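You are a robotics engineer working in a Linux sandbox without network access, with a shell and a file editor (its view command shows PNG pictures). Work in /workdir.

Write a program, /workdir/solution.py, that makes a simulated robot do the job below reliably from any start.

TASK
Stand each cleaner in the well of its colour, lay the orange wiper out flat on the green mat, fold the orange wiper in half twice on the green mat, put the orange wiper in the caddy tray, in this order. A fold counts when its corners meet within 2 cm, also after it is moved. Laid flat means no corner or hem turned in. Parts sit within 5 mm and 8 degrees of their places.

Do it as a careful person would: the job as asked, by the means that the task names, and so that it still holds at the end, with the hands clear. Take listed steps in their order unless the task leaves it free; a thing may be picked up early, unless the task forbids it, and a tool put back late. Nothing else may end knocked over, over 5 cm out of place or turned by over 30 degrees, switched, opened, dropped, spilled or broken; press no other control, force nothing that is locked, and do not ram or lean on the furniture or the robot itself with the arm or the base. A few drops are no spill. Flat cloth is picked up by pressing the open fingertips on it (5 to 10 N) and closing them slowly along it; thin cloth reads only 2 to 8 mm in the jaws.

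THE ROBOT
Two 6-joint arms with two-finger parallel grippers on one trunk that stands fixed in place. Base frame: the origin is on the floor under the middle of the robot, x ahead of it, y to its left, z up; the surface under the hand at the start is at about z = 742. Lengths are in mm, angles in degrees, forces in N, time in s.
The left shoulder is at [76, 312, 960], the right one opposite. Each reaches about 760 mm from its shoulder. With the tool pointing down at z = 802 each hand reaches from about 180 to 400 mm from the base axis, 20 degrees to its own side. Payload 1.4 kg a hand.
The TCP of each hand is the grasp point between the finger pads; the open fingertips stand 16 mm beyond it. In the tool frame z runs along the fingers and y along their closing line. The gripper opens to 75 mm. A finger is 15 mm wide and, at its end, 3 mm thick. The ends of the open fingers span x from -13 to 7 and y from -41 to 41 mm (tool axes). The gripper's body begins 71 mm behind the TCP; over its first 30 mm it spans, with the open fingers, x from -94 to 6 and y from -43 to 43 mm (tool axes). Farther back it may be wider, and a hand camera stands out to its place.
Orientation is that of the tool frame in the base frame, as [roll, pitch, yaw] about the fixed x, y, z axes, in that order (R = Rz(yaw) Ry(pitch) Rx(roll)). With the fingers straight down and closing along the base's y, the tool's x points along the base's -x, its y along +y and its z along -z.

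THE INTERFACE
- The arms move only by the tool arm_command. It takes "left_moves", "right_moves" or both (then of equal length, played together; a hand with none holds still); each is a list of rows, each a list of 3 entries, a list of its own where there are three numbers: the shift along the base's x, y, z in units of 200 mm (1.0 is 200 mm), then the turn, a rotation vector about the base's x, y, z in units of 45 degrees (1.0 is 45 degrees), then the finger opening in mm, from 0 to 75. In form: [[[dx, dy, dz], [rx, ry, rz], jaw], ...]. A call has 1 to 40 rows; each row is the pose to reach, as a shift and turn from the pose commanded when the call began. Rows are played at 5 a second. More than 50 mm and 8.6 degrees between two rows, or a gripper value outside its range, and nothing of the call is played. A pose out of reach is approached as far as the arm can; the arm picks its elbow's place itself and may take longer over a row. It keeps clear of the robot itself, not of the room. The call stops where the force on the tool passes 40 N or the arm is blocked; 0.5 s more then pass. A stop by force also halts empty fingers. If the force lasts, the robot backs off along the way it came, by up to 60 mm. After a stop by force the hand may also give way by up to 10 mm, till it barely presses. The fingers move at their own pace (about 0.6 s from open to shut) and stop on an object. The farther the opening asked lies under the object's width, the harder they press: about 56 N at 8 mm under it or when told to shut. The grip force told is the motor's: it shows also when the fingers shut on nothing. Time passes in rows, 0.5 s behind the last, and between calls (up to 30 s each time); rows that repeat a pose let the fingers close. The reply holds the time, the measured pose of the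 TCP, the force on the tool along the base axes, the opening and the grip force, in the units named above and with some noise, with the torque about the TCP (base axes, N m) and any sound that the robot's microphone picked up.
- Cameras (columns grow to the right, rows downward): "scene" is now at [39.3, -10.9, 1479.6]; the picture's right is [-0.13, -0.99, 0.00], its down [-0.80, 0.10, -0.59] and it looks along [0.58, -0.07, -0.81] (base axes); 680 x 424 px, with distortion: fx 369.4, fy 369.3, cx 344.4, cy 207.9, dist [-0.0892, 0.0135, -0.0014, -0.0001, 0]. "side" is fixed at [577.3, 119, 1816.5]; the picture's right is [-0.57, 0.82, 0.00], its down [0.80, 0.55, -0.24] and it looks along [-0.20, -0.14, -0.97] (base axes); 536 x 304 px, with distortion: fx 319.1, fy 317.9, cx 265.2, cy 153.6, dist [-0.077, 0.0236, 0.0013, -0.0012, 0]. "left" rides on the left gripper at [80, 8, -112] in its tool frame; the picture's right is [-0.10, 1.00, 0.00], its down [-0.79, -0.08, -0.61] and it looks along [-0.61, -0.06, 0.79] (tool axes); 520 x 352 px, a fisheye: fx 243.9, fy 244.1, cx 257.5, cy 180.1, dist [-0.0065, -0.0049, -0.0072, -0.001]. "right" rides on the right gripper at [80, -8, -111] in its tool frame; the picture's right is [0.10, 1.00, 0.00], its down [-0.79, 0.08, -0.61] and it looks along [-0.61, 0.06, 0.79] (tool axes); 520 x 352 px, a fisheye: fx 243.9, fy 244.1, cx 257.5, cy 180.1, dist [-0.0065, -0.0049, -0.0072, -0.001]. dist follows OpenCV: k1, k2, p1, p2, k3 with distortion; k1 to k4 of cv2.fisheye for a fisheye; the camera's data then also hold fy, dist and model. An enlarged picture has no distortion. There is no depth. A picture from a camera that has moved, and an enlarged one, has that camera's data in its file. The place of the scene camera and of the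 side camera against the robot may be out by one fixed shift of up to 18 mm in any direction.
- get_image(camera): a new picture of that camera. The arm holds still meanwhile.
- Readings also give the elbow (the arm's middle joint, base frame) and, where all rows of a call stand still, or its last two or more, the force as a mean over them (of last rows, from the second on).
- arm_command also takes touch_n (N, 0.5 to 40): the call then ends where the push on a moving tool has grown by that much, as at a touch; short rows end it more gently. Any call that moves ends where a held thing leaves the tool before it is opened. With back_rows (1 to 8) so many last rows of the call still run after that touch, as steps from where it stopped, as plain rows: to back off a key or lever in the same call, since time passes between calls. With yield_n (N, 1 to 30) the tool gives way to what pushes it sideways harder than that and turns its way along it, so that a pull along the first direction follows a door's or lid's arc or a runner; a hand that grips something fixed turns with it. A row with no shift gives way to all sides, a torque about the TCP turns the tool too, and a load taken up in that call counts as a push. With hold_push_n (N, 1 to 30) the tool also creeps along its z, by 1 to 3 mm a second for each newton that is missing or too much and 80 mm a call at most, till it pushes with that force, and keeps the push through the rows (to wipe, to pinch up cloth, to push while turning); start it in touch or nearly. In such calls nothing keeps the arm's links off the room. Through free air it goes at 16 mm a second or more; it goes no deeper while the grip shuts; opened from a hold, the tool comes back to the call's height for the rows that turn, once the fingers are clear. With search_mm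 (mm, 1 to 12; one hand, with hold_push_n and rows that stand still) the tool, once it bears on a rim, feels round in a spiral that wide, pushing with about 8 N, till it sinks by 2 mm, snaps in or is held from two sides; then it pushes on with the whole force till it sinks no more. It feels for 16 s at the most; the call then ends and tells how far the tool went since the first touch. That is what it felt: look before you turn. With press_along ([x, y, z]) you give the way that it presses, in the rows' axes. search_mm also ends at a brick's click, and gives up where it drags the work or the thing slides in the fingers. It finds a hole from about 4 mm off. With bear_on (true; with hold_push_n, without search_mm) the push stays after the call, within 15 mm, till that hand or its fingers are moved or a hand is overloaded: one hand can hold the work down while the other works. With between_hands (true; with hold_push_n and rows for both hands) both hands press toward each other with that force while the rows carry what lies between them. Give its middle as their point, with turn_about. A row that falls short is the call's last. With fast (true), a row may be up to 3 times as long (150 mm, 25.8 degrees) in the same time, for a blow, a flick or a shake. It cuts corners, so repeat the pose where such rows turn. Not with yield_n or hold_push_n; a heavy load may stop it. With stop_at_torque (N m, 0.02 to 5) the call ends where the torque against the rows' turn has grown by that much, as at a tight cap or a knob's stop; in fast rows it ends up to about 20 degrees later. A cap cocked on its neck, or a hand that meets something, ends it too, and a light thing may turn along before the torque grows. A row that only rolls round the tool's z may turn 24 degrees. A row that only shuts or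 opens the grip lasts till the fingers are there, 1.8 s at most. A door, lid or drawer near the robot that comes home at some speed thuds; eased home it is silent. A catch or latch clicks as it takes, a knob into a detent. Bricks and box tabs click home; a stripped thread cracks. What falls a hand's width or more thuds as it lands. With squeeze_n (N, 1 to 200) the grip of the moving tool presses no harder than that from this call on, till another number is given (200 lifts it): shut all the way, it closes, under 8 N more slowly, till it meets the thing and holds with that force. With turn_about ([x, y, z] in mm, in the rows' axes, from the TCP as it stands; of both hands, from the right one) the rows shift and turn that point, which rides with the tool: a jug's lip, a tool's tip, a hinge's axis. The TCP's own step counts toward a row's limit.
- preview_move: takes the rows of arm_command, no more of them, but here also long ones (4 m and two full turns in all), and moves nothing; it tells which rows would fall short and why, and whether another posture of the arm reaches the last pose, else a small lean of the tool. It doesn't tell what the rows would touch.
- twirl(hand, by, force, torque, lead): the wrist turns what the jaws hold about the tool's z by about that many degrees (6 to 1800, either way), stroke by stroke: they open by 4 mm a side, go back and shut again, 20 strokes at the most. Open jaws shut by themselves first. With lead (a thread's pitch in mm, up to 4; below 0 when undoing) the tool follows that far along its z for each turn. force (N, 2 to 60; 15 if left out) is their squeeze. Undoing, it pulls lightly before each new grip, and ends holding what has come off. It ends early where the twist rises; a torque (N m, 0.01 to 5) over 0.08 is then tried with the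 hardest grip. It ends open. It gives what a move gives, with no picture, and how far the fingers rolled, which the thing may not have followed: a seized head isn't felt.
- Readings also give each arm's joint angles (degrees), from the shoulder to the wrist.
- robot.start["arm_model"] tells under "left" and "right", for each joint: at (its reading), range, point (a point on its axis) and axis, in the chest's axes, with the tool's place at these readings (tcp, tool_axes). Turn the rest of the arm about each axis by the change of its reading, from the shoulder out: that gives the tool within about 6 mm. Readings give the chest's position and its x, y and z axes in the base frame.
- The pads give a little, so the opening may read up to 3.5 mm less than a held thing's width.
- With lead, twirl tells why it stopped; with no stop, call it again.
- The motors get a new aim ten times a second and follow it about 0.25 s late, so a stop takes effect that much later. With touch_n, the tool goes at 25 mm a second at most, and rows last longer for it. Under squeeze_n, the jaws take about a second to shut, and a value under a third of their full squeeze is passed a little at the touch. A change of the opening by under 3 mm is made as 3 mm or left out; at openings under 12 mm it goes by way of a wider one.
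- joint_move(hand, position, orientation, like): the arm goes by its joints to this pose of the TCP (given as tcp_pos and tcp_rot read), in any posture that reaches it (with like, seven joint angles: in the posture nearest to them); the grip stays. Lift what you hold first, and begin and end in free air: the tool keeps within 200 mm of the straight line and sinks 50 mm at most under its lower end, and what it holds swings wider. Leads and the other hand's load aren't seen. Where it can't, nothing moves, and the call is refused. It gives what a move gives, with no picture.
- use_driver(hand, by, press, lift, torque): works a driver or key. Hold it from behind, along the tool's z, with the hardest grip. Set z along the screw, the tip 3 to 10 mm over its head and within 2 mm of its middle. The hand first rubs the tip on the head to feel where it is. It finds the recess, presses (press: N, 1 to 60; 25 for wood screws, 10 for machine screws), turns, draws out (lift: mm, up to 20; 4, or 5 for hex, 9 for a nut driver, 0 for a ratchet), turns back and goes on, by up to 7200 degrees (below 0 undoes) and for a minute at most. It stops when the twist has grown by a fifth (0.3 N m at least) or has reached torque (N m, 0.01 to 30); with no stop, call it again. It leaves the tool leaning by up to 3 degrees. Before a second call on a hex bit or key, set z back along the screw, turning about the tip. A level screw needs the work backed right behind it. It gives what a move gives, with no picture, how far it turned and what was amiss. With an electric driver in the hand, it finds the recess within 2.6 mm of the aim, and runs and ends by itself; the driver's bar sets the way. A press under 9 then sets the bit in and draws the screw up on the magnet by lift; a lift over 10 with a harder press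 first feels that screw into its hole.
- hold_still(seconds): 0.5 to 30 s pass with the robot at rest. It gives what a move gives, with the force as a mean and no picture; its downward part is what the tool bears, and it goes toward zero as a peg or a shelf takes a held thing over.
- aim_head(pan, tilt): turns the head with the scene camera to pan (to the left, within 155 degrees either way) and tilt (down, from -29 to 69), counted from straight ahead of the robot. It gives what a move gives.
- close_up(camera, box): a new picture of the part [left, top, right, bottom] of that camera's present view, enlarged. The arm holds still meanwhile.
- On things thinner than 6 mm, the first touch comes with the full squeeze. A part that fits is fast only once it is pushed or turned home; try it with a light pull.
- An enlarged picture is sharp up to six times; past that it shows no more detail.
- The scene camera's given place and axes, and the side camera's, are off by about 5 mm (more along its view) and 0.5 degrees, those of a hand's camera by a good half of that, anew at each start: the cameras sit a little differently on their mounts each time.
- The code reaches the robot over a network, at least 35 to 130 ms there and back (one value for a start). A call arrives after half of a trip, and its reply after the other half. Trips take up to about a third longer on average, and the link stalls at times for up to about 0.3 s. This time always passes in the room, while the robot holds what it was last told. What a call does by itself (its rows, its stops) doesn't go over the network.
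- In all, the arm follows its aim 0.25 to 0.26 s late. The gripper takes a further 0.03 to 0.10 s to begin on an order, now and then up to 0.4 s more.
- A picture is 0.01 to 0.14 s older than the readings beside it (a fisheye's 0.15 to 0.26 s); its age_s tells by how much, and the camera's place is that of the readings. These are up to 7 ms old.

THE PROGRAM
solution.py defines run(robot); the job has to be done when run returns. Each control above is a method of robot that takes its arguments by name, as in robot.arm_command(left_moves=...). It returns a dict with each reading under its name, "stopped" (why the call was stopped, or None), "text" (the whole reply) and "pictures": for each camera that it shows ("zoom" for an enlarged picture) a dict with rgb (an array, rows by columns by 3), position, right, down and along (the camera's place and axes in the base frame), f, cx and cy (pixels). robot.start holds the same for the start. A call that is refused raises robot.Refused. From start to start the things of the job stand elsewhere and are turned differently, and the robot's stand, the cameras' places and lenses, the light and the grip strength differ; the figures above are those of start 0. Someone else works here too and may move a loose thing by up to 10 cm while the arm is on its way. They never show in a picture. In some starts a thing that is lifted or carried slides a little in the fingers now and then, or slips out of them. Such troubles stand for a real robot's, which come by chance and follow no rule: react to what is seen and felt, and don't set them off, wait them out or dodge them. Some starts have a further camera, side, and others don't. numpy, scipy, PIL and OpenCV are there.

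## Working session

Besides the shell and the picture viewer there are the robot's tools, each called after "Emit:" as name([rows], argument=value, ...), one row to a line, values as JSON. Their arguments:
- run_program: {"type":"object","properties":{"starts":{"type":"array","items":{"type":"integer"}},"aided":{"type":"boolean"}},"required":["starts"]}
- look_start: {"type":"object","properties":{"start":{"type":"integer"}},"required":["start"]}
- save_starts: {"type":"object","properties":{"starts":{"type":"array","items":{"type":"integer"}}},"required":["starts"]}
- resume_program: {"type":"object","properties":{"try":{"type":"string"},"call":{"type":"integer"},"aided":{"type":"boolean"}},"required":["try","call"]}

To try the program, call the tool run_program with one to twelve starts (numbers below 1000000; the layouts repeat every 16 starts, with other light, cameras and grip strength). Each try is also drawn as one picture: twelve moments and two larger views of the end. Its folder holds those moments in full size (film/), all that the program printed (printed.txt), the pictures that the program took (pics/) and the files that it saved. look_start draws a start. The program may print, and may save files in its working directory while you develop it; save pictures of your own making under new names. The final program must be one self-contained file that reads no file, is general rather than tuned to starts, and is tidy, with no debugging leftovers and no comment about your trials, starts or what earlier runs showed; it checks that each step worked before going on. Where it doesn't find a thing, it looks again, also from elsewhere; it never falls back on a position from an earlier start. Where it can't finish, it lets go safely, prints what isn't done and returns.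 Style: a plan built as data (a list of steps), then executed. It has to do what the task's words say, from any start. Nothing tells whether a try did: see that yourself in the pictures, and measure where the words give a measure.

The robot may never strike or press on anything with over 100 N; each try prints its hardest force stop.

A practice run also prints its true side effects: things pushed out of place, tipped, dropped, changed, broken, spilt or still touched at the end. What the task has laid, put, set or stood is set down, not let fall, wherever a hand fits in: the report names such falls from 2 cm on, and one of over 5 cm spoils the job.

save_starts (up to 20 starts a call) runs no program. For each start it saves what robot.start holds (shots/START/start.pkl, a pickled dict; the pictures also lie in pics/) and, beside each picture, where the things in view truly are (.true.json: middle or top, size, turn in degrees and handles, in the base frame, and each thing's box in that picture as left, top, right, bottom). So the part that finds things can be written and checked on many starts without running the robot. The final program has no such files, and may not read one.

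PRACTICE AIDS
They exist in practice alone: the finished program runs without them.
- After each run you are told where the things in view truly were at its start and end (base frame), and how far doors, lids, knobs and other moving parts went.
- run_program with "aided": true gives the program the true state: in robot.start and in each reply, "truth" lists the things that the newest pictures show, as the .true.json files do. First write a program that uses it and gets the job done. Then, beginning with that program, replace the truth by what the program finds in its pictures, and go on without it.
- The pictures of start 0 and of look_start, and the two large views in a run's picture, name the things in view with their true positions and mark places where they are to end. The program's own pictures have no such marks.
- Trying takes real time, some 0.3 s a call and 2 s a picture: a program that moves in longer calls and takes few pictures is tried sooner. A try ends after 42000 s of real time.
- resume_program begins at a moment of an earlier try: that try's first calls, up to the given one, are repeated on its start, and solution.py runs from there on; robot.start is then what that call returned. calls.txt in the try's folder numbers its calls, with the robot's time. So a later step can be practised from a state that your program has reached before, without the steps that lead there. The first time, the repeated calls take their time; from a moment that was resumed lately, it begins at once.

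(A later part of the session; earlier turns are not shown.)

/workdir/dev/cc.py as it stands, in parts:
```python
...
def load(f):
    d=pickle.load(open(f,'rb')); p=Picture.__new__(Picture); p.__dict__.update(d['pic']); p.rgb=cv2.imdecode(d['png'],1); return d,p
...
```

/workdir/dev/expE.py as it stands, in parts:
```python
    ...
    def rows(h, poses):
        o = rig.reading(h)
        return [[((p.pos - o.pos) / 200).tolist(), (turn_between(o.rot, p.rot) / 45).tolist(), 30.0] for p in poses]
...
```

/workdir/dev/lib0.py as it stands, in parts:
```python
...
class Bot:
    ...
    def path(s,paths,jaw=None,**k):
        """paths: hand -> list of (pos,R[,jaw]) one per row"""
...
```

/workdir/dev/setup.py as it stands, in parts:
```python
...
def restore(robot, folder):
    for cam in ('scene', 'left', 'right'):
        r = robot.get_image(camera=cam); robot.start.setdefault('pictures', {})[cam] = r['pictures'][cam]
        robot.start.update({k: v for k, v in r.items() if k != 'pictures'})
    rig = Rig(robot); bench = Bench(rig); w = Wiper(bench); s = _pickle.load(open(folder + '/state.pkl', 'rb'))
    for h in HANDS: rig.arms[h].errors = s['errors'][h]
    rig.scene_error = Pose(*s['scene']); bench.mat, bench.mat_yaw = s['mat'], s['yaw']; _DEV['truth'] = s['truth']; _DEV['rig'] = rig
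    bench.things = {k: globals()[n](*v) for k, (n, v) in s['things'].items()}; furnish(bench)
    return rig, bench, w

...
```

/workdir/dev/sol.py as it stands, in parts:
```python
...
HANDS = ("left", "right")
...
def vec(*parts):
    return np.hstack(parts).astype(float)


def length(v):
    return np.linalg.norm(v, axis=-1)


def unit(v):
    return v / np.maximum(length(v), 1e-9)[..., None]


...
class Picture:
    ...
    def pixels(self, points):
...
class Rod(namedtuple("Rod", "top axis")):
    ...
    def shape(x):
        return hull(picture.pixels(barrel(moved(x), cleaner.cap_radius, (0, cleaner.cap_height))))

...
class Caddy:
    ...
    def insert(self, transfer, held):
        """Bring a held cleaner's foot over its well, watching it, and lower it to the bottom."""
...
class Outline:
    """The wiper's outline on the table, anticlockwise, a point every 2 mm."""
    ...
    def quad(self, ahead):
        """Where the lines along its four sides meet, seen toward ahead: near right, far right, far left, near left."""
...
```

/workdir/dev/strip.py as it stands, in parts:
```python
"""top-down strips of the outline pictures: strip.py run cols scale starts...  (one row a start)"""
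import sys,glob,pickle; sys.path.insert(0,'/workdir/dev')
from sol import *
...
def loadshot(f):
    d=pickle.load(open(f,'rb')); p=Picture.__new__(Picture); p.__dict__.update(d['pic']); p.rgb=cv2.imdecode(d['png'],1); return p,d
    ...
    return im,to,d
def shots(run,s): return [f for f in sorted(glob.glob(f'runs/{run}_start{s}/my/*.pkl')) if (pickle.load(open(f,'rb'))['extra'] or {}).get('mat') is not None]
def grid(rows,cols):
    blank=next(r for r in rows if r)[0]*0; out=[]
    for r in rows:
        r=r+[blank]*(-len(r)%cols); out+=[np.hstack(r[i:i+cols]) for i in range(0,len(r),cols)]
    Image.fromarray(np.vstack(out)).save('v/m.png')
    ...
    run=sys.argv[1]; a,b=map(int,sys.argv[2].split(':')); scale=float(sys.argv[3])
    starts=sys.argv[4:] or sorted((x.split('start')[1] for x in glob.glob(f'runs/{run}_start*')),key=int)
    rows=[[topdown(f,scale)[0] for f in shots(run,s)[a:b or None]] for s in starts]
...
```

View /workdir/v/m.png

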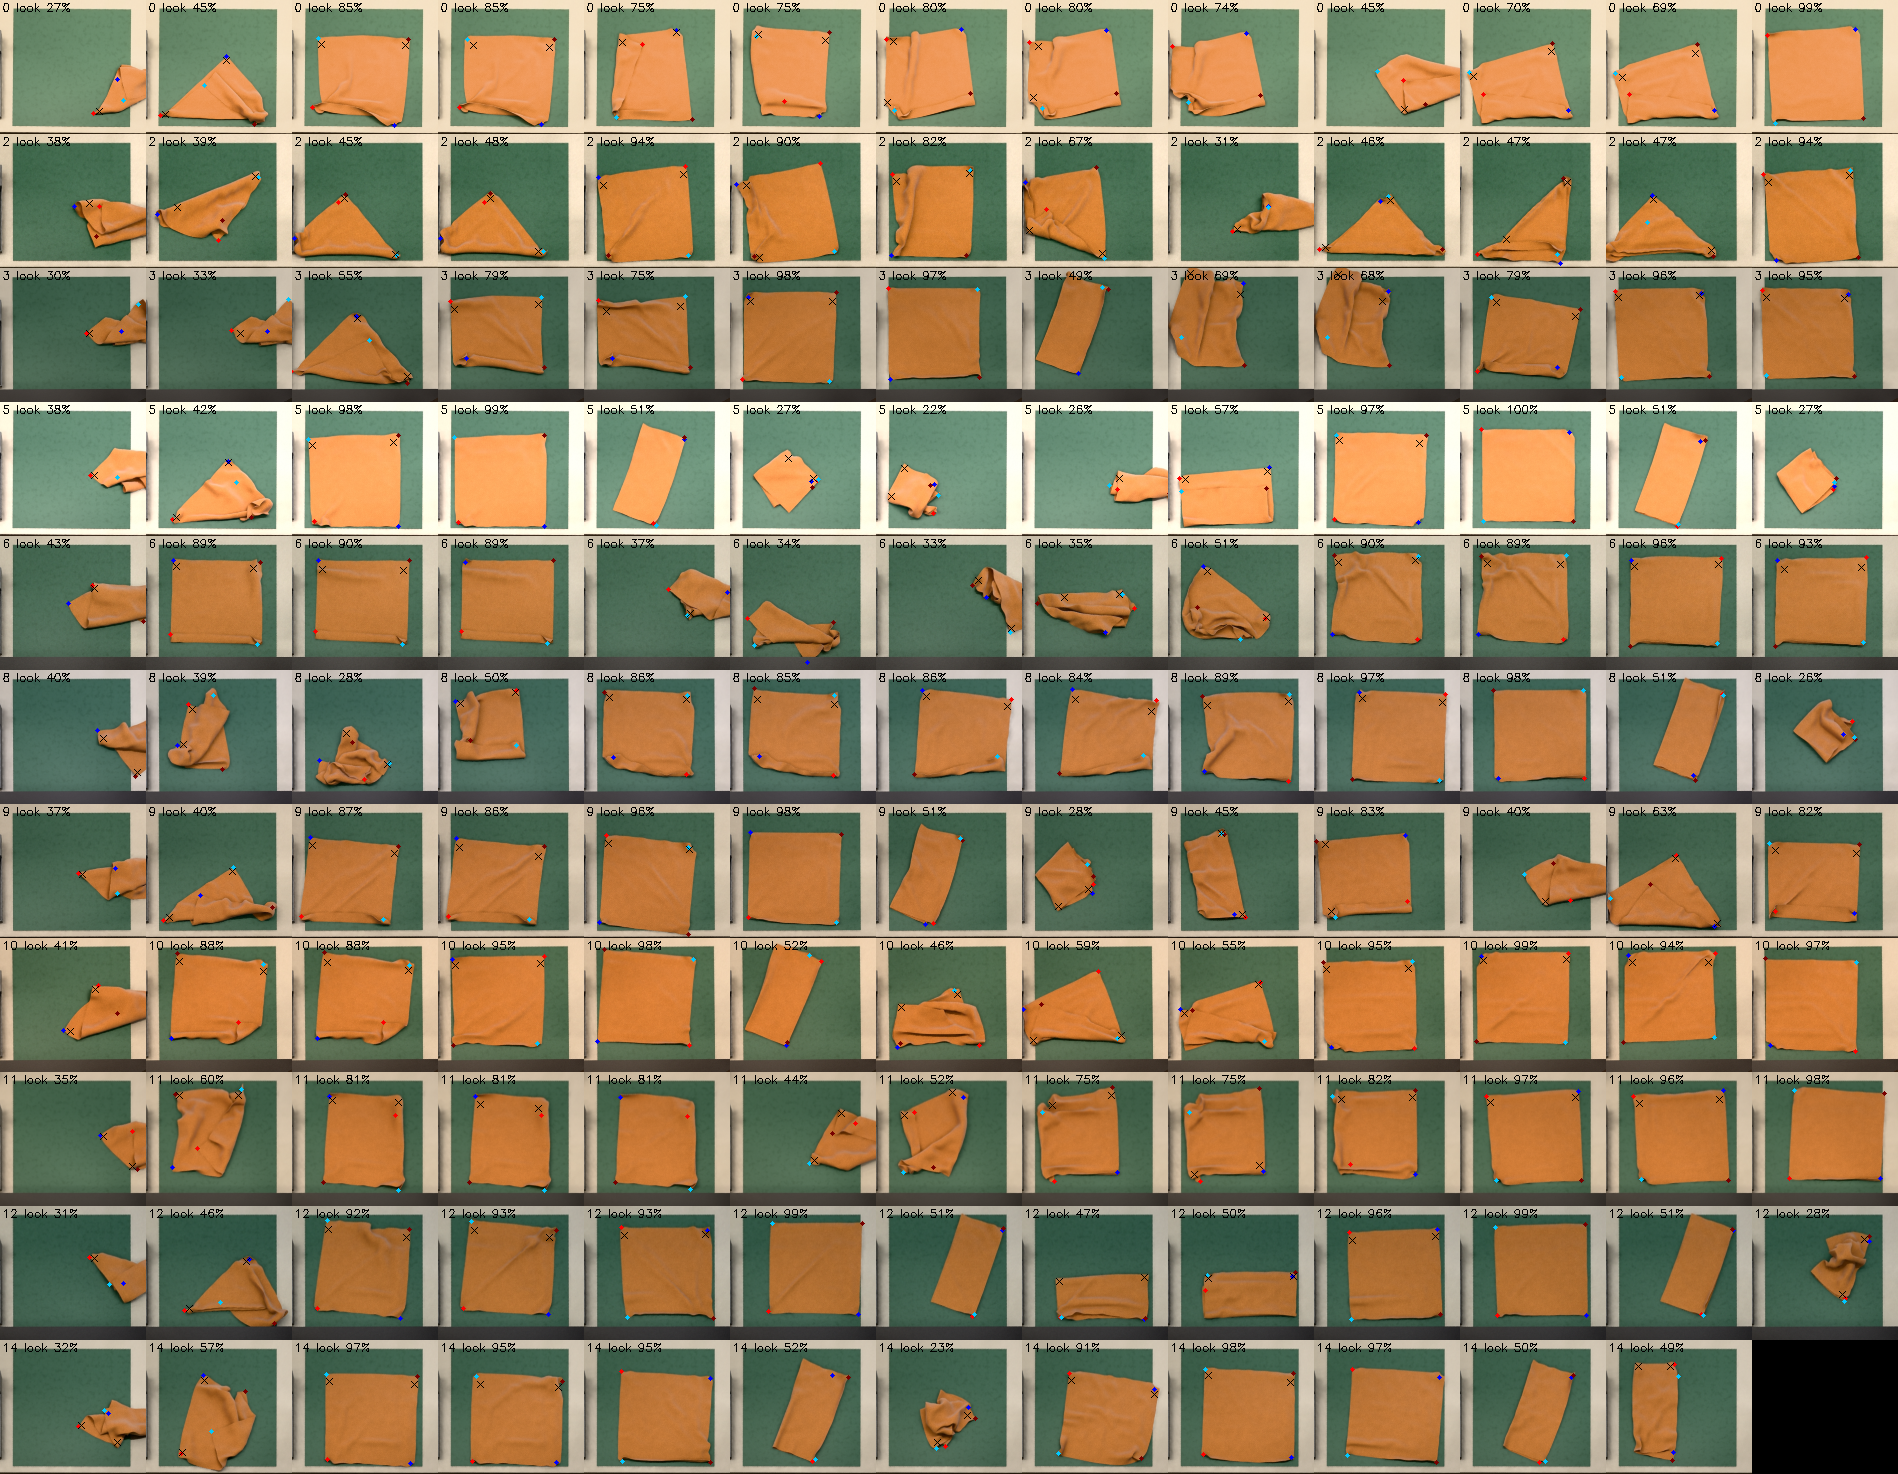

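```bash
cd /workdir && cat > dev/arch.py <<'E'
import sys; sys.path.insert(0,'/workdir/dev')
from strip import *
run=sys.argv[1]; rows=[]
for d in sorted(glob.glob(f'runs/{run}_start*')):
    fs=sorted(glob.glob(d+'/my/*.pkl'))
    for i,f in enumerate(fs):
        if f.endswith('pinched.pkl'):
            row=[]
            for g in fs[i:i+4]:
                p,e=loadshot(g); im=np.uint8(255*(p.rgb[70:250,130:390]/255.)**.7); im=cv2.resize(im,None,fx=.9,fy=.9,interpolation=cv2.INTER_AREA)
                cv2.putText(im,f"{d.split('start')[1]} {g.split('/')[-1][:-4]} L{e['widths']['left']} R{e['widths']['right']}",(2,11),0,.4,(255,255,255)); row.append(im)
            rows.append(row)
grid([sum(rows,[])],8)
E
python dev/arch.py 042; for d in runs/042_*; do grep -h "== half\|left tip.*lean 1[6-9]\|left tip.*lean 2" $d/dev.log | grep "== half\|down\|shut" | sed -E "s/^\[[0-9]* /${d#*start} [/; s/ C \[\[.*\]\] / /" | cut -c1-140; done | grep -v "az -[4-7][0-9]\.\|az -*[0-3]*[0-9]\."
```

```text
0 [t836] == half 0.498 d [282, 14, 285, 11, 293, 273] top 762.0 open 0.51
10 [t437] down [502.3 -15.1 744. ] left tip [501.2 -16.1 750.5] az -87.5 lean 20.4 F [4.1, -1.5, 8.7] w 46.0 0.1
10 [t439] shut left tip [487.3 -20.2 750.7] az -87.5 lean 21.7 F [4.1, -1.4, 8.7] w 1.6 50.5
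10 [t515] == half 0.514 d [294, 12, 288, 46, 282, 300] top 757.0 open 0.52
10 [t932] == half 0.508 d [280, 27, 283, 22, 304, 259] top 758.0 open 0.52
11 [t757] == half 0.500 d [291, 24, 286, 21, 304, 274] top 768.0 open 0.51
11 [t910] down [457.2 -91.5 744. ] left tip [457. -93. 741.] az -98.8 lean 26.0 F [4.5, -2.4, 9.7] w 56.4 0.1
11 [t918] shut left tip [444.1 -90.6 740.7] az -98.4 lean 25.5 F [-4.9, 3.0, 7.2] w 1.9 50.3
12 [t574] == half 0.490 d [294, 4, 293, 10, 299, 289] top 753.0 open 0.51
12 [t866] == half 0.490 d [289, 6, 294, 18, 292, 291] top 760.0 open 0.51
14 [t517] == half 0.505 d [284, 50, 285, 13, 294, 276] top 761.0 open 0.52
14 [t675] down [514.7 -31.6 744. ] left tip [514.5 -33.2 743.6] az -88.3 lean 25.4 F [-4.8, 2.0, 6.4] w 45.6 0.0
14 [t678] shut left tip [495.8 -35.3 745. ] az -88.5 lean 25.9 F [-0.1, 2.4, 9.0] w 1.8 50.1
14 [t800] == half 0.494 d [292, 10, 292, 19, 300, 284] top 760.0 open 0.5
3 [t602] == half 0.480 d [3, 288, 20, 288, 286, 290] top 765.0 open 0.49
3 [t954] == half 0.505 d [285, 16, 291, 37, 283, 291] top 760.0 open 0.52
5 [t459] == half 0.490 d [289, 6, 296, 20, 294, 290] top 761.0 open 0.51
5 [t785] == half 0.498 d [282, 23, 287, 5, 292, 277] top 761.0 open 0.51
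6 [t351] down [499.6 -10.8 744. ] left tip [499.2 -12.3 743. ] az -93.7 lean 20.8 F [-5.0, 2.9, 7.0] w 46.1 1.0
6 [t354] shut left tip [486.2 -15.2 743. ] az -93.7 lean 21.7 F [5.6, -2.3, 8.5] w 0.6 52.9
6 [t380] down [491.5 -12.1 744. ] left tip [490.  -11.8 742.8] az -93.1 lean 19.9 F [-0.3, 0.0, 8.6] w 45.8 0.5
6 [t383] shut left tip [475.1 -14.7 742.9] az -92.8 lean 20.9 F [3.0, -0.7, 7.9] w 1.6 52.8
6 [t647] down [514.8  12.8 744. ] left tip [512.7  11.9 742.4] az -83.5 lean 19.7 F [-0.8, 2.1, 7.4] w 46.4 0.6
6 [t649] shut left tip [494.2   9.4 742.8] az -83.1 lean 20.2 F [3.9, 0.6, 8.8] w 2.2 53.0
6 [t674] down [511.1   1.3 744. ] left tip [510.5   1.3 742.7] az -90.7 lean 19.9 F [-2.8, 2.0, 7.2] w 45.8 0.0
6 [t677] shut left tip [492.2  -0.6 742.9] az -90.3 lean 20.7 F [4.5, -0.3, 9.2] w 2.2 53.3
6 [t721] down [502.1  -4.5 744. ] left tip [503.   -4.5 743.1] az -92.6 lean 20.2 F [-3.1, 2.4, 5.7] w 46.1 0.5
6 [t724] shut left tip [484.9  -5.4 743.2] az -92.7 lean 20.9 F [3.4, -0.1, 9.1] w 1.6 53.1
6 [t749] down [490.  -16.8 744. ] left tip [489.  -16.5 743. ] az -92.0 lean 20.1 F [-4.4, 2.6, 5.7] w 45.8 0.1
6 [t752] shut left tip [473.  -19.9 743.6] az -91.9 lean 21.2 F [3.4, -1.6, 8.7] w 5.4 9.7
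6 [t871] down [494.1 -13.7 744. ] left tip [492.5 -13.3 742.7] az -97.9 lean 20.1 F [1.7, -0.7, 8.8] w 45.8 0.3
6 [t874] shut left tip [477.1 -14.5 743.3] az -97.8 lean 21.2 F [4.0, -1.1, 8.5] w 1.9 53.0
6 [t902] shut left tip [471.7  -4.6 742.9] az -94.7 lean 16.0 F [3.7, -1.0, 9.5] w 1.9 53.1
6 [t990] == half 0.475 d [286, 10, 293, 40, 284, 295] top 760.0 open 0.49
8 [t807] == half 0.493 d [280, 19, 289, 8, 293, 276] top 765.0 open 0.51
9 [t559] == half 0.494 d [28, 296, 16, 287, 283, 300] top 766.0 open 0.51
9 [t787] down [ 301.9 -239.9  744. ] left tip [ 301.5 -239.8  748. ] az -99.1 lean 24.7 F [-2.7, 6.5, 8.0] w 55.9 0.0
9 [t804] shut left tip [ 315.  -247.5  747.8] az -98.7 lean 26.1 F [2.2, -0.7, 9.0] w 1.9 50.2
```

View /workdir/v/m.png

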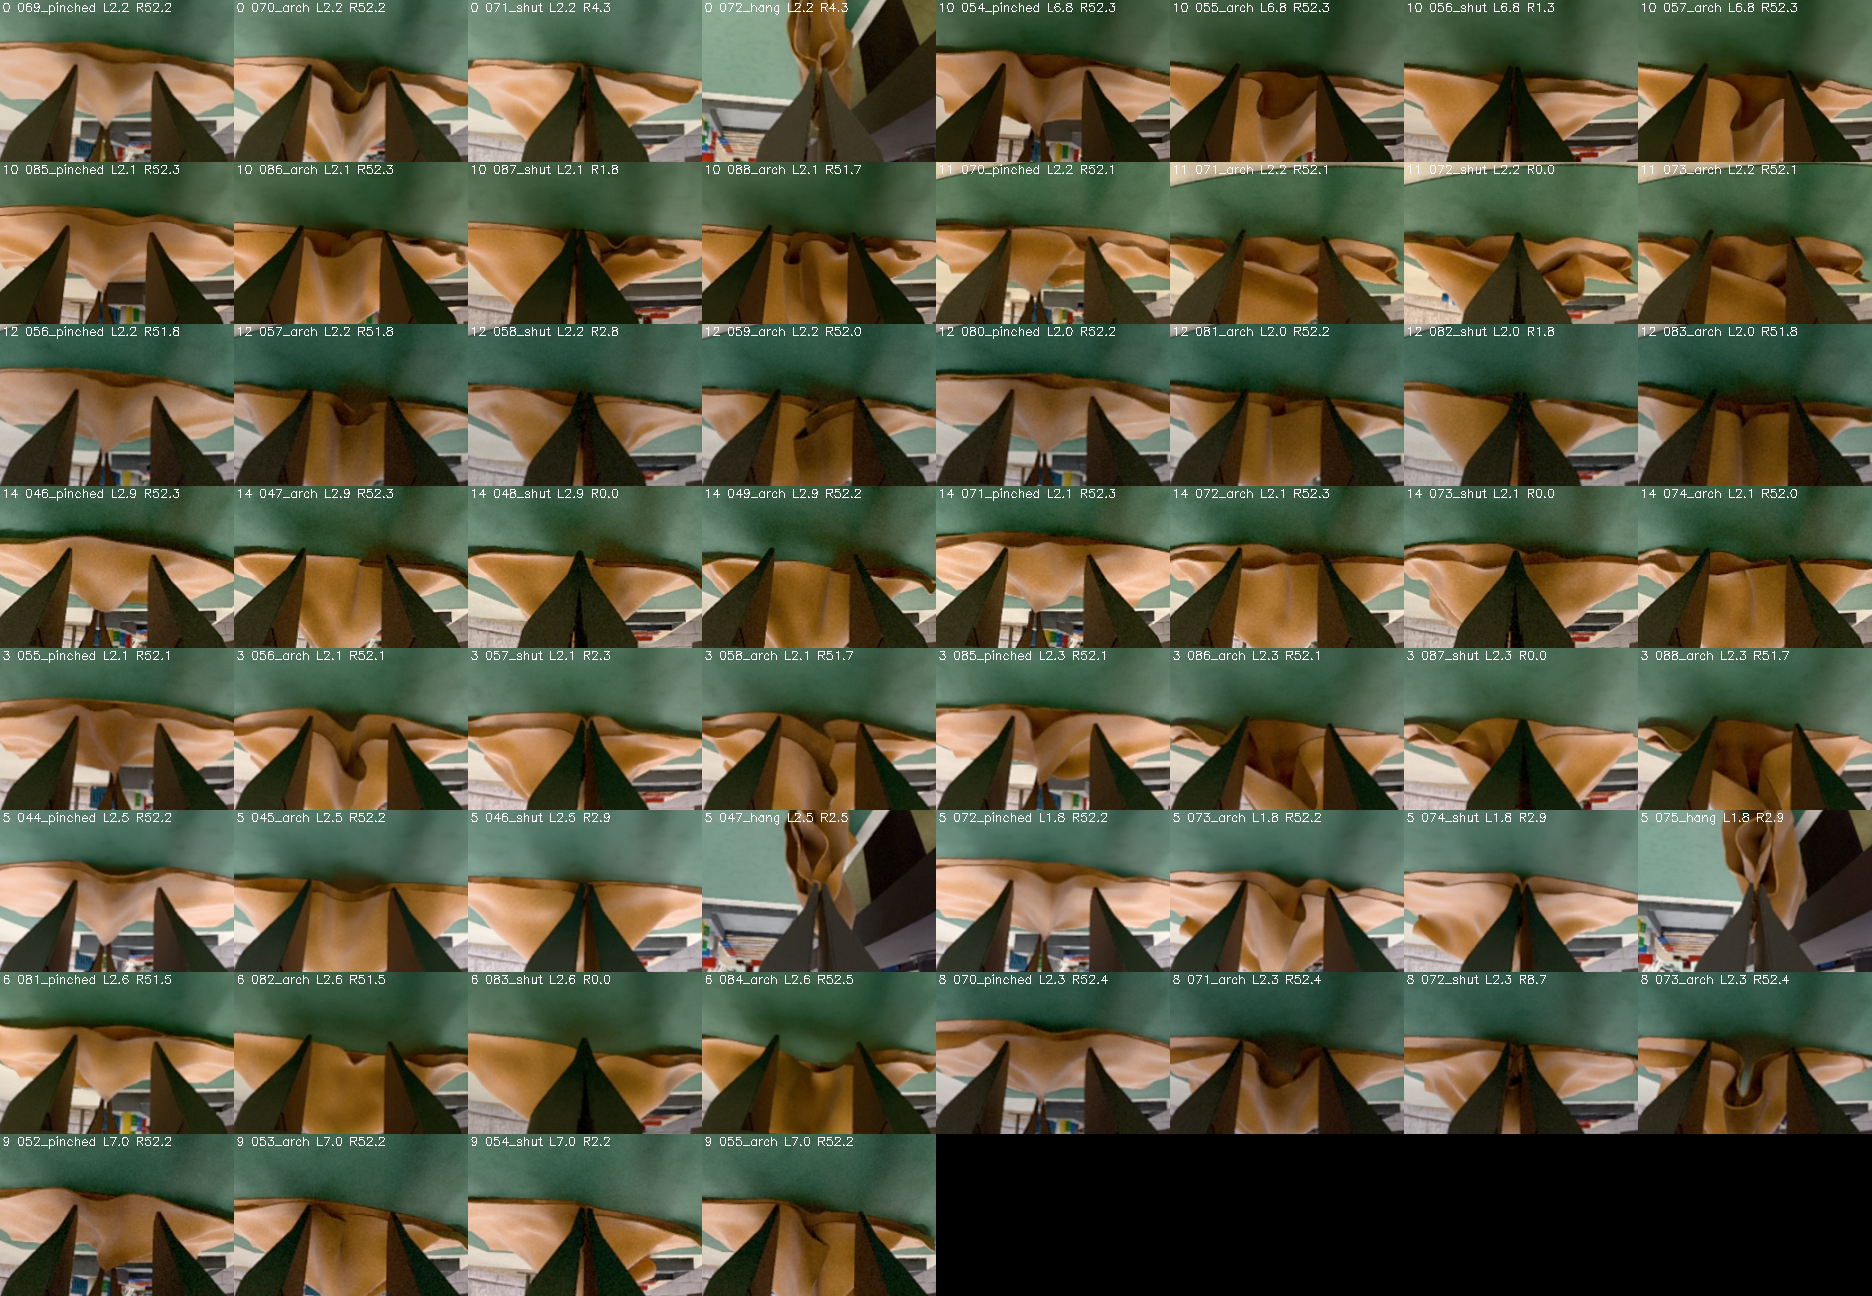

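```bash
cd /workdir && cat > dev/curl.py <<'E'
import sys; sys.path.insert(0,'/workdir/dev')
from strip import *
run=sys.argv[1]
for s in sys.argv[2:] or sorted((x.split('start')[1] for x in glob.glob(f'runs/{run}_start*')),key=int):
    last=None; held=''
    for f in shots(run,s):
        d=pickle.load(open(f,'rb')); e=d['extra']
        if 'border' not in e: continue
        t=d['truth']['orange wiper']; C=np.array(t['own_corners'])+vec(e['mat']-d['truth']['green mat']['top'][:2],0); tag=f.split('_')[-1][:-4]
        if tag!='look' and (t['lies_open']>=.93 or tag in('half',)):
            sh=Outline(e['border']); q=sh.quad(72 if tag=='half' else 0); out=[]
            for i,c in enumerate(C):
                k=np.argmin(length(q-c[:2])); a,b=unit(q[k^1]-q[k]),unit(q[3-k]-q[k]); out.append(f"{i}{'NR FR FL NL'.split()[k]} {(c[:2]-q[k])@a:3.0f},{(c[:2]-q[k])@b:3.0f} z{c[2]-743:2.0f}")
            print(s.rjust(2),held.ljust(16)[-16:],tag[:4].ljust(4),int(t['lies_open']*100),' | '.join(out)); held=''
        if 'spots' in e: held+=''.join(str(np.argmin(length(C[:,:2]-p))) if length(C[:,:2]-p).min()<45 else '-' for p in e['spots'])+' '
E
python dev/curl.py 042
```

```text
 0  30 30 -1 32 32  lay  99 0FL  10,  0 z14 | 1FR   6, 13 z 8 | 2NR   3,  1 z 1 | 3NL  -6, 10 z 3
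 0                  half 51 0NL   3,  0 z 3 | 1NR  15, 18 z 8 | 2NR   6,  6 z11 | 3NL   8,  9 z 8
 2 03 -3 23 23      lay  94 0FR   4,  3 z 0 | 1FL   5,  2 z 0 | 2NL  24,  6 z26 | 3NR   6, 17 z18
 2  -3 0- 03 -2 12  lay  94 0FL   2, -3 z 4 | 1NL  13, 20 z 5 | 2NR   6, -4 z 0 | 3FR   6,  8 z16
 3 02 02 12 03 03   lay  98 0NL   2, -3 z18 | 1FL  13, 14 z21 | 2FR   3,  2 z 0 | 3NR   4, 11 z11
 3 12               lay  97 0FL  -2, -1 z 0 | 1NL  -1,  6 z 0 | 2NR  -4, -3 z10 | 3FR   2,  5 z 0
 3                  half 49 0NL   1,  5 z 2 | 1NL   2,  3 z 4 | 2NR   2,  5 z11 | 3NR  22,  4 z11
 3 -3 01 01 32      lay  96 0FL   5,  4 z 7 | 1FR  18,  8 z19 | 2NR  -1, -3 z 3 | 3NL  10,  8 z 9
 3 01               trou 95 0FL   6,  5 z16 | 1FR  18,  5 z14 | 2NR  -2,  0 z 3 | 3NL  11,  8 z 9
 3 01               lay  98 0NL  -0,  3 z 0 | 1NR  11,  3 z 0 | 2FR   1,  2 z 6 | 3FL   2,  4 z 0
 3                  half 52 0NL   6, 13 z 0 | 1NR  17, -1 z 8 | 2NR   3,  1 z 0 | 3NL  41,  8 z 8
 5 02 01            lay  98 0NL  15,  8 z16 | 1NR  -0,  4 z 0 | 2FR   0,  6 z 0 | 3FL   7, -3 z 2
 5 32               trou 99 0NL  14, 11 z17 | 1NR   0,  4 z 0 | 2FR   3,  4 z 7 | 3FL  -2, -1 z 1
 5                  half 51 0NL  13,  5 z18 | 1NR   4,  6 z 2 | 2NR   6, -0 z 1 | 3NL   4,  3 z 0
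 5 -1 -- 0- 01      lay  97 0NL   9, -1 z18 | 1NR  13, 18 z10 | 2FR   1, -1 z 0 | 3FL  11,  2 z14
 5 32               lay  100 0FL   1, -2 z 0 | 1FR   6, 13 z 7 | 2NR   0,  4 z 6 | 3NL  -2,  3 z 0
 5                  half 51 0NL   3, -1 z 7 | 1NR  20, 21 z 4 | 2NR   5, 10 z18 | 3NL   2,  4 z 7
 6  23 -3 10 23 23  lay  96 0FR   3,  4 z 0 | 1FL  15,  1 z 0 | 2NL -15,  1 z 6 | 3NR   7,  3 z16
 6 10               trou 93 0FR  -2,  5 z 0 | 1FL   1,  2 z 6 | 2NL -14,  3 z 7 | 3NR   7,  5 z16
 6 10 23 23 10 10   lay  98 0NR   5,  4 z14 | 1NL   4,  2 z 7 | 2FL   1, -2 z 2 | 3FR  -1,  2 z 0
 6                  half 49 0NR  14,  5 z12 | 1NL   8,  0 z 8 | 2NL   1,  3 z 2 | 3NR  53,  0 z 8
 8  23 23 10 10 23  lay  97 0FR  -3,  1 z 5 | 1FL   8, 12 z 0 | 2NL   1,  2 z12 | 3NR   7, 13 z18
 8 10               lay  98 0NR  -8,  5 z17 | 1NL  12, 11 z10 | 2FL  -0, -1 z 1 | 3FR   1,  7 z 0
 8                  half 51 0NR  13,  9 z22 | 1NL  15, 12 z14 | 2NL   5,  0 z 4 | 3NR  11, 12 z15
 9 0- 03 12 12      lay  96 0FL   5,  5 z 0 | 1NL   4, -1 z10 | 2NR   0, -0 z 6 | 3FR  12, 22 z 0
 9 03               lay  98 0NL  10,  2 z14 | 1FL  -0, -1 z 2 | 2FR   4, -3 z 0 | 3NR   8,  6 z19
 9                  half 51 0NL  15, 12 z14 | 1NL  38,  1 z 5 | 2NR   7, 14 z 5 | 3NR  13, 10 z19
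 9  23 -1 01 32 01  lay  96 0NL -11,  3 z 7 | 1NR -15, 11 z 1 | 2FR   0,  1 z 5 | 3FL  -1,  3 z 0
10 10 23 23         lay  95 0FR   2,  2 z 0 | 1FL   7,  3 z11 | 2NL  -8, -2 z 6 | 3NR  11, 16 z10
10 10               lay  98 0NR  -2, -4 z11 | 1NL   1,  1 z 2 | 2FL   0,  3 z 0 | 3FR   7,  5 z 0
10                  half 52 0NR   3, 11 z 6 | 1NL   2,  1 z 7 | 2NL   2, 13 z 3 | 3NR  48,  8 z12
10 20 -3 -3 10      lay  95 0NR   2,  8 z15 | 1NL  15, 22 z19 | 2FL   1,  2 z-2 | 3FR  -1,  9 z 0
10 23               lay  99 0FR   3,  1 z 0 | 1FL  10, 17 z 0 | 2NL   0, -4 z12 | 3NR   3,  9 z11
10 10               trou 94 0FR   7,-10 z 0 | 1FL   8, 13 z 0 | 2NL   2, -3 z 7 | 3NR   5,  5 z12
10 10               lay  97 0NR   2,  3 z 9 | 1NL   9, 15 z12 | 2FL  -2, -1 z 0 | 3FR   4,  4 z 0
10                  half 52 0NR  17, -0 z15 | 1NL  18, 23 z14 | 2NL   5,  0 z 5 | 3NR  19, 21 z 7
11  3- 01 32 01 32  lay  97 0FL  -1, -1 z 4 | 1FR   7,  2 z 0 | 2NR  -2,  4 z 2 | 3NL  16,  9 z23
11 01               trou 96 0FL  -3, -2 z 3 | 1FR  -3,  4 z 0 | 2NR  -1,  4 z 2 | 3NL  18, 11 z22
11 01               lay  98 0NL   2,  3 z 0 | 1NR   3,  2 z13 | 2FR  -1,  2 z-1 | 3FL  12,  3 z 0
11                  half 51 0NL   7, -4 z25 | 1NR  14, 16 z15 | 2NR  27,  4 z 0 | 3NL  18, 13 z21
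12 0- 01 32         trou 93 0NL   6, 12 z16 | 1NR   2,  9 z 0 | 2FR   5, -5 z 7 | 3FL   1,  4 z11
12 32               lay  93 0FL  -1,  5 z 0 | 1FR   9, 13 z20 | 2NR -13, -4 z 6 | 3NL -14, 11 z 0
12 01               lay  99 0NL   2, -3 z 6 | 1NR  -3,  2 z 0 | 2FR  -1, -2 z 2 | 3FL  -0,  5 z 8
12                  half 51 0NL   6, -2 z 8 | 1NR   4,  5 z 2 | 2NR   3,  0 z 0 | 3NL   2,  4 z 0
12 31 -- 31         lay  96 0FL   0,  5 z 0 | 1FR   2,  2 z 8 | 2NR   7,  5 z13 | 3NL  -2,  4 z 0
12 01               lay  99 0NL  -1, -1 z10 | 1NR  -4,  3 z 0 | 2FR   2,  2 z 0 | 3FL   2,  3 z 9
12                  half 51 0NL   9,  3 z17 | 1NR  -1,  5 z 4 | 2NR   4,  2 z 3 | 3NL   3,  1 z 0
14 0- 01            lay  97 0NL   8,  7 z24 | 1NR  10, 15 z10 | 2FR   3, -0 z 0 | 3FL   3,  1 z 1
14 32               trou 95 0NL   5,  8 z21 | 1NR  11, 15 z10 | 2FR  11, -0 z 4 | 3FL  12, 14 z 9
14 32               lay  95 0FL  -0,  1 z 0 | 1FR   4,  7 z 0 | 2NR  -2,-10 z13 | 3NL  -4, 14 z 4
14                  half 52 0NL  15,  1 z 2 | 1NR  49, 13 z 6 | 2NR  -0,  1 z11 | 3NL   5, 10 z 6
14 -2 31 01         lay  98 0NL  16,  5 z18 | 1NR  18, 10 z12 | 2FR  -0,  3 z 6 | 3FL   6,  2 z 7
14 32               lay  97 0FL   4, -2 z 0 | 1FR  13, 14 z 0 | 2NR  -1,  1 z13 | 3NL  -2,  3 z 6
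14                  half 50 0NL  20,  3 z 4 | 1NR  12, 12 z10 | 2NR  10,  3 z16 | 3NL   3, 11 z 7
```

```bash
cd /workdir && cat > dev/zz.py <<'E'
# zz.py cols scale glob... : pictures with truth corners marked
import sys; sys.path.insert(0,'/workdir/dev')
from strip import *
cols,sc=int(sys.argv[1]),float(sys.argv[2]); tiles=[]
for f in [f for g in sys.argv[3:] for f in sorted(glob.glob(g))]:
    p,d=loadshot(f); e=d['extra'] or {}; H=int(424*sc); k=H/p.rgb.shape[0]; W=int(H*1.3)
    im=cv2.resize(p.rgb,None,fx=k,fy=k,interpolation=cv2.INTER_AREA)
    if 'orange wiper' in d['truth']:
        mat=pickle.load(open(f.split('/my/')[0]+'/state.pkl','rb'))['mat'] if 'off' not in e and 'mat' not in e else e.get('mat')
        off=e['off'] if 'off' in e else mat-d['truth']['green mat']['top'][:2]
        for i,q in enumerate(p.pixels(np.array(d['truth']['orange wiper']['own_corners'])+vec(off,0))*k):
            cv2.circle(im,(int(q[0]),int(q[1])),2,[(255,0,0),(0,0,255),(120,0,0),(0,200,255)][i],-1)
    im=np.pad(im,((0,0),(W,W),(0,0))); x=(im.shape[1]-W)//2; im=np.ascontiguousarray(im[:H,x:x+W])
    cv2.putText(im,f.split('/')[1].split('start')[1]+' '+f.split('/')[-1][:-4],(2,11),0,.4,(255,255,255)); tiles.append(im)
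grid([tiles],cols)
E
python dev/zz.py 8 0.4 'runs/042_*/my/*half_zoom*.pkl'
```

```text
(no output)
```

View /workdir/v/m.png

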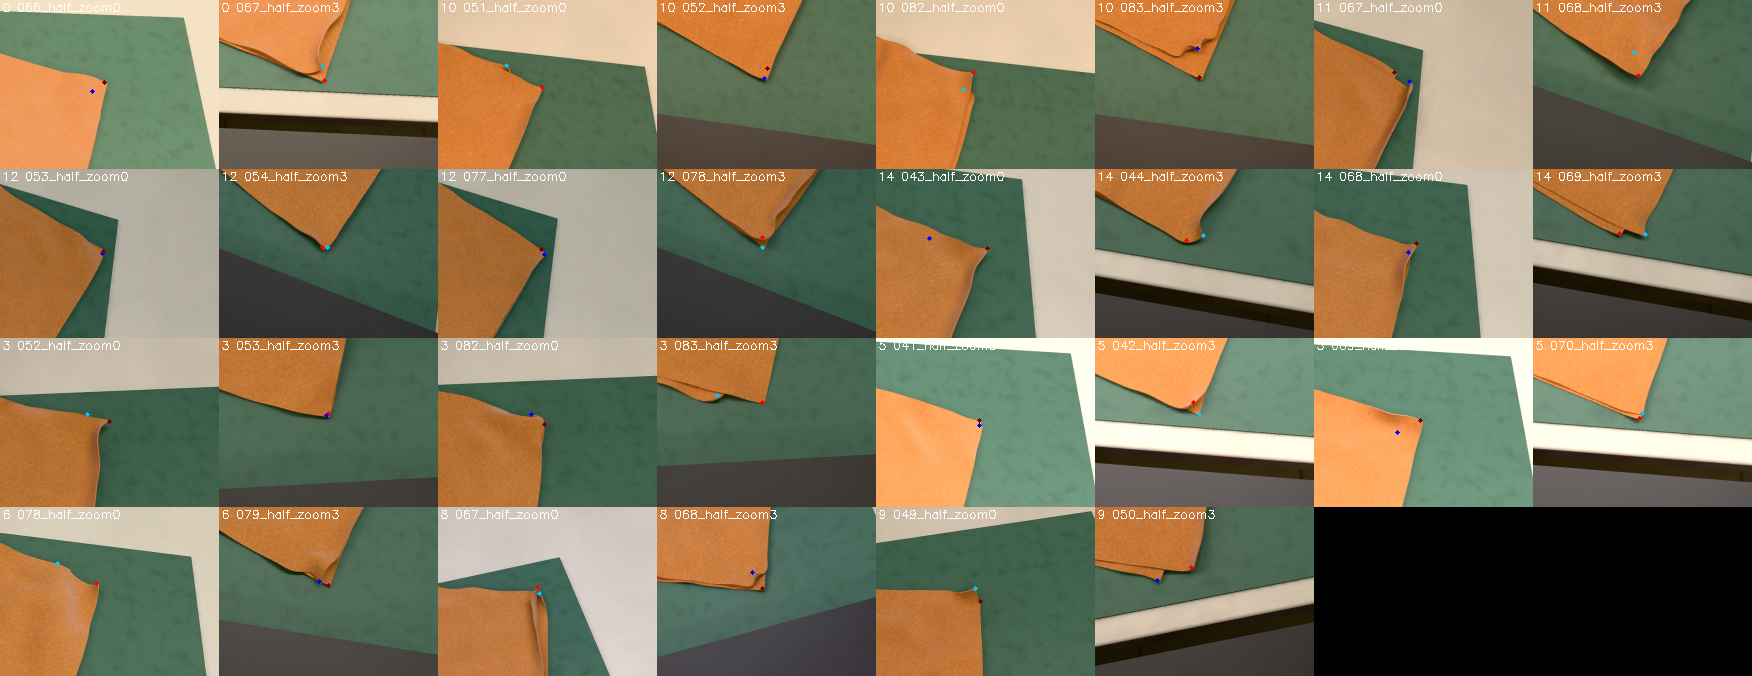

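```bash
cd /workdir && cat > dev/g3.py <<'E'
import sys,re; sys.path.insert(0,'/workdir/dev')
from strip import *
run=sys.argv[1]; out=[]
def state(f):
    d=pickle.load(open(f,'rb')); e=d['extra']; t=d['truth']['orange wiper']
    return d['n'],e,np.array(t['own_corners'])+vec(e['mat']-d['truth']['green mat']['top'][:2],0),t['lies_open'],f.split('_')[-1][:-4]
def inset(e,c):
    q=Outline(e['border']).quad(0); k=np.argmin(length(q-c[:2])); a,b=unit(q[k^1]-q[k]),unit(q[3-k]-q[k]); return q[k],a,b,f"{(c[:2]-q[k])@a:3.0f},{(c[:2]-q[k])@b:3.0f},z{c[2]-743:2.0f}"
for s in sorted((x.split('start')[1] for x in glob.glob(f'runs/{run}_start*')),key=int):
    S=[state(f) for f in shots(run,s) if 'tray' not in f]; L=[(int(l[1:].split()[0]),l) for l in open(f'runs/{run}_start{s}/dev.log') if l[0]=='[']
    for (n0,e0,C0,o0,_),(n1,e1,C1,o1,tag) in zip(S,S[1:]):
        if 'spots' not in e0 or o0<.84: continue
        for h,spot in zip(HANDS,e0['spots']):
            i=np.argmin(length(C0[:,:2]-spot)); q,a,b,before=inset(e0,C0[i])
            g=[re.search(r'tip \[(.*?)\] az (\S+) lean (\S+).* w (\S+)',l).groups() for n,l in L if n0<n<=n1 and f' {h} tip' in l and ('down' in l or 'shut' in l)]
            if len(g)<2: continue
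            p0,p1=[vec(x[0].split()) for x in g[:2]]
            out.append((float(g[1][3]),f"{s:>2}{h[0]} c{i} {before} pin{(p0[:2]-q)@a+23:3.0f}>{(p1[:2]-q)@a:3.0f} b{(p1[:2]-q)@b:3.0f} ln{float(g[0][2]):3.0f} w{g[1][3]} -> "+(inset(e1,C1[i])[3] if tag=='lay' and o1>.85 else tag[:4].ljust(11))))
o=[x for _,x in sorted(out)]; n=(len(o)+1)//2
for a,b in zip(o[:n],o[n:]+['']): print(a,'||',b)
E
python dev/g3.py 042; python -c "import mujoco" 2>&1 | tail -1; which gcc cc g++ tcc clang; python -c "import numba" 2>&1 | tail -1
```

```text
 0l c3   6,  1,z 1 pin 32> 22 b 19 ln 31 w0.0 -> trou        ||  8l c2  -8,  6,z 3 pin 27> 17 b 26 ln 10 w1.9 ->  11, -0,z12
 2r c0   5,  3,z 0 pin 29> 21 b 13 ln -0 w0.0 -> trou        ||  8r c0  -2,  0,z 4 pin 20> 13 b  9 ln -0 w1.9 -> trou       
 3r c1  19,  8,z19 pin 26> 23 b 13 ln -0 w0.0 -> trou        ||  9l c1  -1,  2,z 0 pin 28> 26 b 17 ln 25 w1.9 ->   4, -1,z10
 5l c3   7, -3,z 2 pin 30> 23 b 14 ln 15 w0.0 -> trou        ||  9r c2   2, -1,z 0 pin 24> 16 b  8 ln  0 w1.9 -> trou       
 6r c0   2,  3,z 0 pin 27> 21 b 12 ln -0 w0.0 -> trou        || 11l c0  -1, -1,z 4 pin 20> 16 b  9 ln  0 w1.9 -> trou       
 6r c0   3,  4,z 0 pin 24> 14 b 14 ln -0 w0.0 -> trou        || 11l c0  -3, -2,z 3 pin 23> 15 b 14 ln -0 w1.9 ->   2,  3,z 0
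 6r c2   4, -6,z 0 pin 20> 14 b 20 ln 10 w0.0 -> trou        ||  2l c0   2, -3,z 4 pin 45> 18 b 23 ln-26 w2.1 -> lay        
 6r c2  -0, -1,z 1 pin 29> 23 b 16 ln -0 w0.0 -> trou        || 10l c1   8, 13,z 0 pin 32> 28 b 28 ln 36 w2.1 ->   9, 15,z12
 6r c3   4,  1,z 0 pin 28> 23 b 12 ln  0 w0.0 -> trou        || 10r c3   4, 11,z 0 pin 25> 21 b  8 ln -0 w2.1 -> trou       
 6r c3  11,  4,z 0 pin 23> 17 b 21 ln -5 w0.0 -> trou        || 10r c3   5, 11,z 5 pin 20> 16 b 15 ln  0 w2.1 ->  11, 16,z10
 8l c1   7,  6,z 0 pin 25> 15 b 27 ln-26 w0.0 -> trou        ||  6l c2   5,-14,z 4 pin 30> 25 b  1 ln 20 w2.2 -> trou       
 8l c2   8, -0,z10 pin 23> 16 b 22 ln 15 w0.0 -> trou        ||  6l c2   7, -7,z23 pin 27> 22 b 11 ln 20 w2.2 -> -15,  1,z 6
 9l c1  -2,  2,z 0 pin 23> 22 b  9 ln 26 w0.0 -> trou        ||  6r c0  -1,  7,z 0 pin 29> 24 b 20 ln  0 w2.2 ->   5,  4,z14
10l c1  10, 17,z 0 pin 24> 18 b 24 ln 36 w0.0 -> trou        ||  6r c3 -13,  6,z 0 pin 17> 12 b 17 ln -0 w2.2 ->  -1,  3,z15
10l c2   4,  4,z 0 pin 29> 21 b 13 ln 35 w0.0 -> trou        || 12r c2   5, -5,z 7 pin 28> 23 b 15 ln -0 w2.2 -> -13, -4,z 6
11r c1   7,  2,z 0 pin 25> 20 b 12 ln -0 w0.0 -> trou        || 12r c2  -5,  2,z 0 pin 21> 12 b 10 ln -0 w2.2 -> trou       
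14l c3   3,  1,z 1 pin 28> 21 b 17 ln -5 w0.0 -> trou        || 14r c1  18, 15,z-2 pin 34> 24 b  9 ln -0 w2.2 ->  18, 10,z12
 6l c1  -1,  2,z 4 pin 22> 12 b 17 ln 21 w0.6 -> trou        || 14r c2   0,  3,z 6 pin 29> 24 b  9 ln -0 w2.2 ->  -1,  1,z13
14l c3   5,  2,z 7 pin 21> 15 b 15 ln 30 w1.1 ->  -2,  3,z 6 ||  2l c1  15,-21,z-2 pin 68> 31 b 13 ln 15 w2.3 -> lay        
14r c2   3, -0,z 0 pin 30> 24 b  9 ln -0 w1.3 -> trou        ||  8l c2   7, -1,z 2 pin 35> 30 b 17 ln 10 w2.3 ->   1,  2,z12
 5l c3  11,  2,z14 pin 27> 23 b 14 ln 26 w1.4 ->  -2,  3,z 0 ||  8r c0 -10,  1,z 4 pin 25> 17 b 14 ln -0 w2.3 ->  -6,  9,z15
 9l c0   5,  5,z 0 pin 30> 28 b 15 ln 31 w1.5 ->  10,  2,z14 || 14r c2  12, -0,z 4 pin 34> 29 b 11 ln -0 w2.4 ->  -2,-10,z13
 9r c3  12, 22,z 0 pin 21> 14 b 22 ln -5 w1.5 ->   8,  6,z19 ||  8l c1  -1,  5,z 0 pin 32> 22 b 28 ln-26 w2.7 ->  20,-23,z29
 6l c1  -2,  1,z11 pin 27> 19 b 19 ln 20 w1.6 -> trou        ||  6l c2   0, -2,z10 pin 33> 24 b 15 ln 15 w2.9 ->   1,-19,z12
 6l c1  15,  1,z 0 pin 30> 25 b 13 ln 20 w1.6 -> trou        ||  6r c3   6, -1,z 0 pin 32> 28 b 19 ln  5 w3.2 ->   7,  3,z16
10l c1   7,  3,z11 pin 28> 19 b 15 ln 20 w1.6 ->   1,  1,z 2 ||  8r c0  -3,  1,z 5 pin 24> 19 b 10 ln -0 w3.4 ->  -8,  5,z17
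10l c2   1,  2,z-2 pin 24> 16 b 14 ln 15 w1.6 ->   0, -4,z12 || 12l c3   1,  4,z11 pin 29> 21 b 17 ln 10 w3.5 -> -14, 11,z 0
10r c0   3,  2,z 0 pin 25> 15 b 10 ln -0 w1.6 -> trou        || 14l c3  12, 14,z 9 pin 37> 34 b 29 ln 15 w3.8 ->  -4, 14,z 4
 3l c0   5,  4,z 7 pin 26> 18 b 16 ln 15 w1.7 -> trou        ||  8r c3  -3, 20,z 0 pin 28> 17 b 17 ln 10 w4.2 ->  38, 19,z 1
 0l c3  11, 11,z 9 pin 31> 23 b 37 ln-10 w1.8 -> lay         ||  8r c3   9, 14,z 0 pin 30> 23 b 17 ln -0 w4.6 ->   7, 13,z18
 0r c2  10,  4,z 0 pin 35> 27 b 20 ln -0 w1.8 -> lay         || 12l c3   3,  2,z 1 pin 29> 17 b 15 ln -0 w4.8 -> trou       
 5r c2   1, -1,z 0 pin 28> 20 b 19 ln -0 w1.8 ->   0,  4,z 6 ||  8r c3   7, 24,z 0 pin 21> 13 b 26 ln 10 w4.9 -> trou       
10l c2  -0,  6,z 0 pin 32> 27 b 20 ln 36 w1.8 ->  -8, -2,z 6 ||  6l c1   1,  2,z 6 pin 34> 27 b 27 ln 20 w5.4 ->   4,  5,z12
10r c0   7,-10,z 0 pin 36> 27 b 11 ln -0 w1.8 ->   2,  3,z 9 ||  2r c3   6,  8,z16 pin 23> 14 b 10 ln -0 w5.5 -> lay        
12l c0   0,  5,z 0 pin 25> 16 b 13 ln  0 w1.8 ->  -1, -1,z10 ||  9l c0  -4,  3,z 5 pin 27> 17 b 12 ln 15 w5.5 -> -11,  3,z 7
12l c0  -1,  5,z 0 pin 23> 13 b 15 ln 10 w1.8 ->   2, -3,z 6 || 10r c3  -0,  9,z 0 pin 22> 14 b 23 ln -0 w5.5 ->   3,  9,z11
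12r c1   9, 13,z20 pin 19> 13 b 18 ln -0 w1.8 ->  -3,  2,z 0 || 11r c1  -3,  4,z 0 pin 27> 21 b 18 ln -0 w5.7 ->   3,  2,z13
14l c0  11,  1,z 0 pin 32> 27 b 14 ln 25 w1.8 ->  16,  5,z18 ||  2l c1   5,  2,z 0 pin 48> 21 b 32 ln-21 w6.3 -> trou       
 3l c0   6,  4,z16 pin 30> 29 b 17 ln 15 w1.9 ->  -0,  3,z 0 || 12r c1   2,  2,z 8 pin 23> 12 b 12 ln -0 w6.5 ->  -4,  3,z 0
 3l c1  13, 14,z21 pin 27> 30 b 22 ln 15 w1.9 ->  -1,  6,z 0 ||  3r c1  18,  5,z14 pin 29> 23 b 21 ln 10 w7.1 ->  11,  3,z 0
 3r c2   3,  2,z 0 pin 31> 25 b 15 ln -0 w1.9 ->  -4, -3,z10 ||  5r c2   0,  5,z 0 pin 23> 11 b 21 ln -0 w7.2 -> trou       
 6l c1   8,  4,z 9 pin 33> 25 b 27 ln 20 w1.9 -> trou        ||  9r c1  16,  3,z18 pin 29> 22 b 10 ln -0 w7.4 -> -15, 11,z 1
 6l c1  -7,  2,z13 pin 21> 18 b 18 ln 15 w1.9 ->   4,  2,z 7 ||  0r c2   9,  5,z 2 pin 30> 24 b 14 ln -0 w7.9 -> trou       
 6l c2  -1, -0,z-1 pin 26> 20 b 14 ln 10 w1.9 -> trou        || 10r c0   2,  2,z 0 pin 25> 13 b 12 ln -0 w8.3 ->  -2, -4,z11
 6r c0  -2,  5,z 0 pin 29> 22 b 19 ln -0 w1.9 ->   4,  9,z 6 ||  9r c2  -1, -0,z 4 pin 30> 21 b 16 ln -0 w8.5 ->   0, -0,z 6
 8l c1   8, 12,z 0 pin 27> 13 b 28 ln 30 w1.9 ->  12, 11,z10 ||  2r c2  25, 10,z24 pin 44> 29 b 31 ln -0 w8.7 -> lay        
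ModuleNotFoundError: No module named 'numba'which: no gcc in (/usr/local/sbin:/usr/local/bin:/usr/sbin:/usr/bin:/sbin:/bin)
which: no cc in (/usr/local/sbin:/usr/local/bin:/usr/sbin:/usr/bin:/sbin:/bin)
which: no g++ in (/usr/local/sbin:/usr/local/bin:/usr/sbin:/usr/bin:/sbin:/bin)
which: no tcc in (/usr/local/sbin:/usr/local/bin:/usr/sbin:/usr/bin:/sbin:/bin)
which: no clang in (/usr/local/sbin:/usr/local/bin:/usr/sbin:/usr/bin:/sbin:/bin)
```

```bash
cd /tmp && python -c "import mujoco; print(mujoco.__version__)"
```

```text
3.10.0
```

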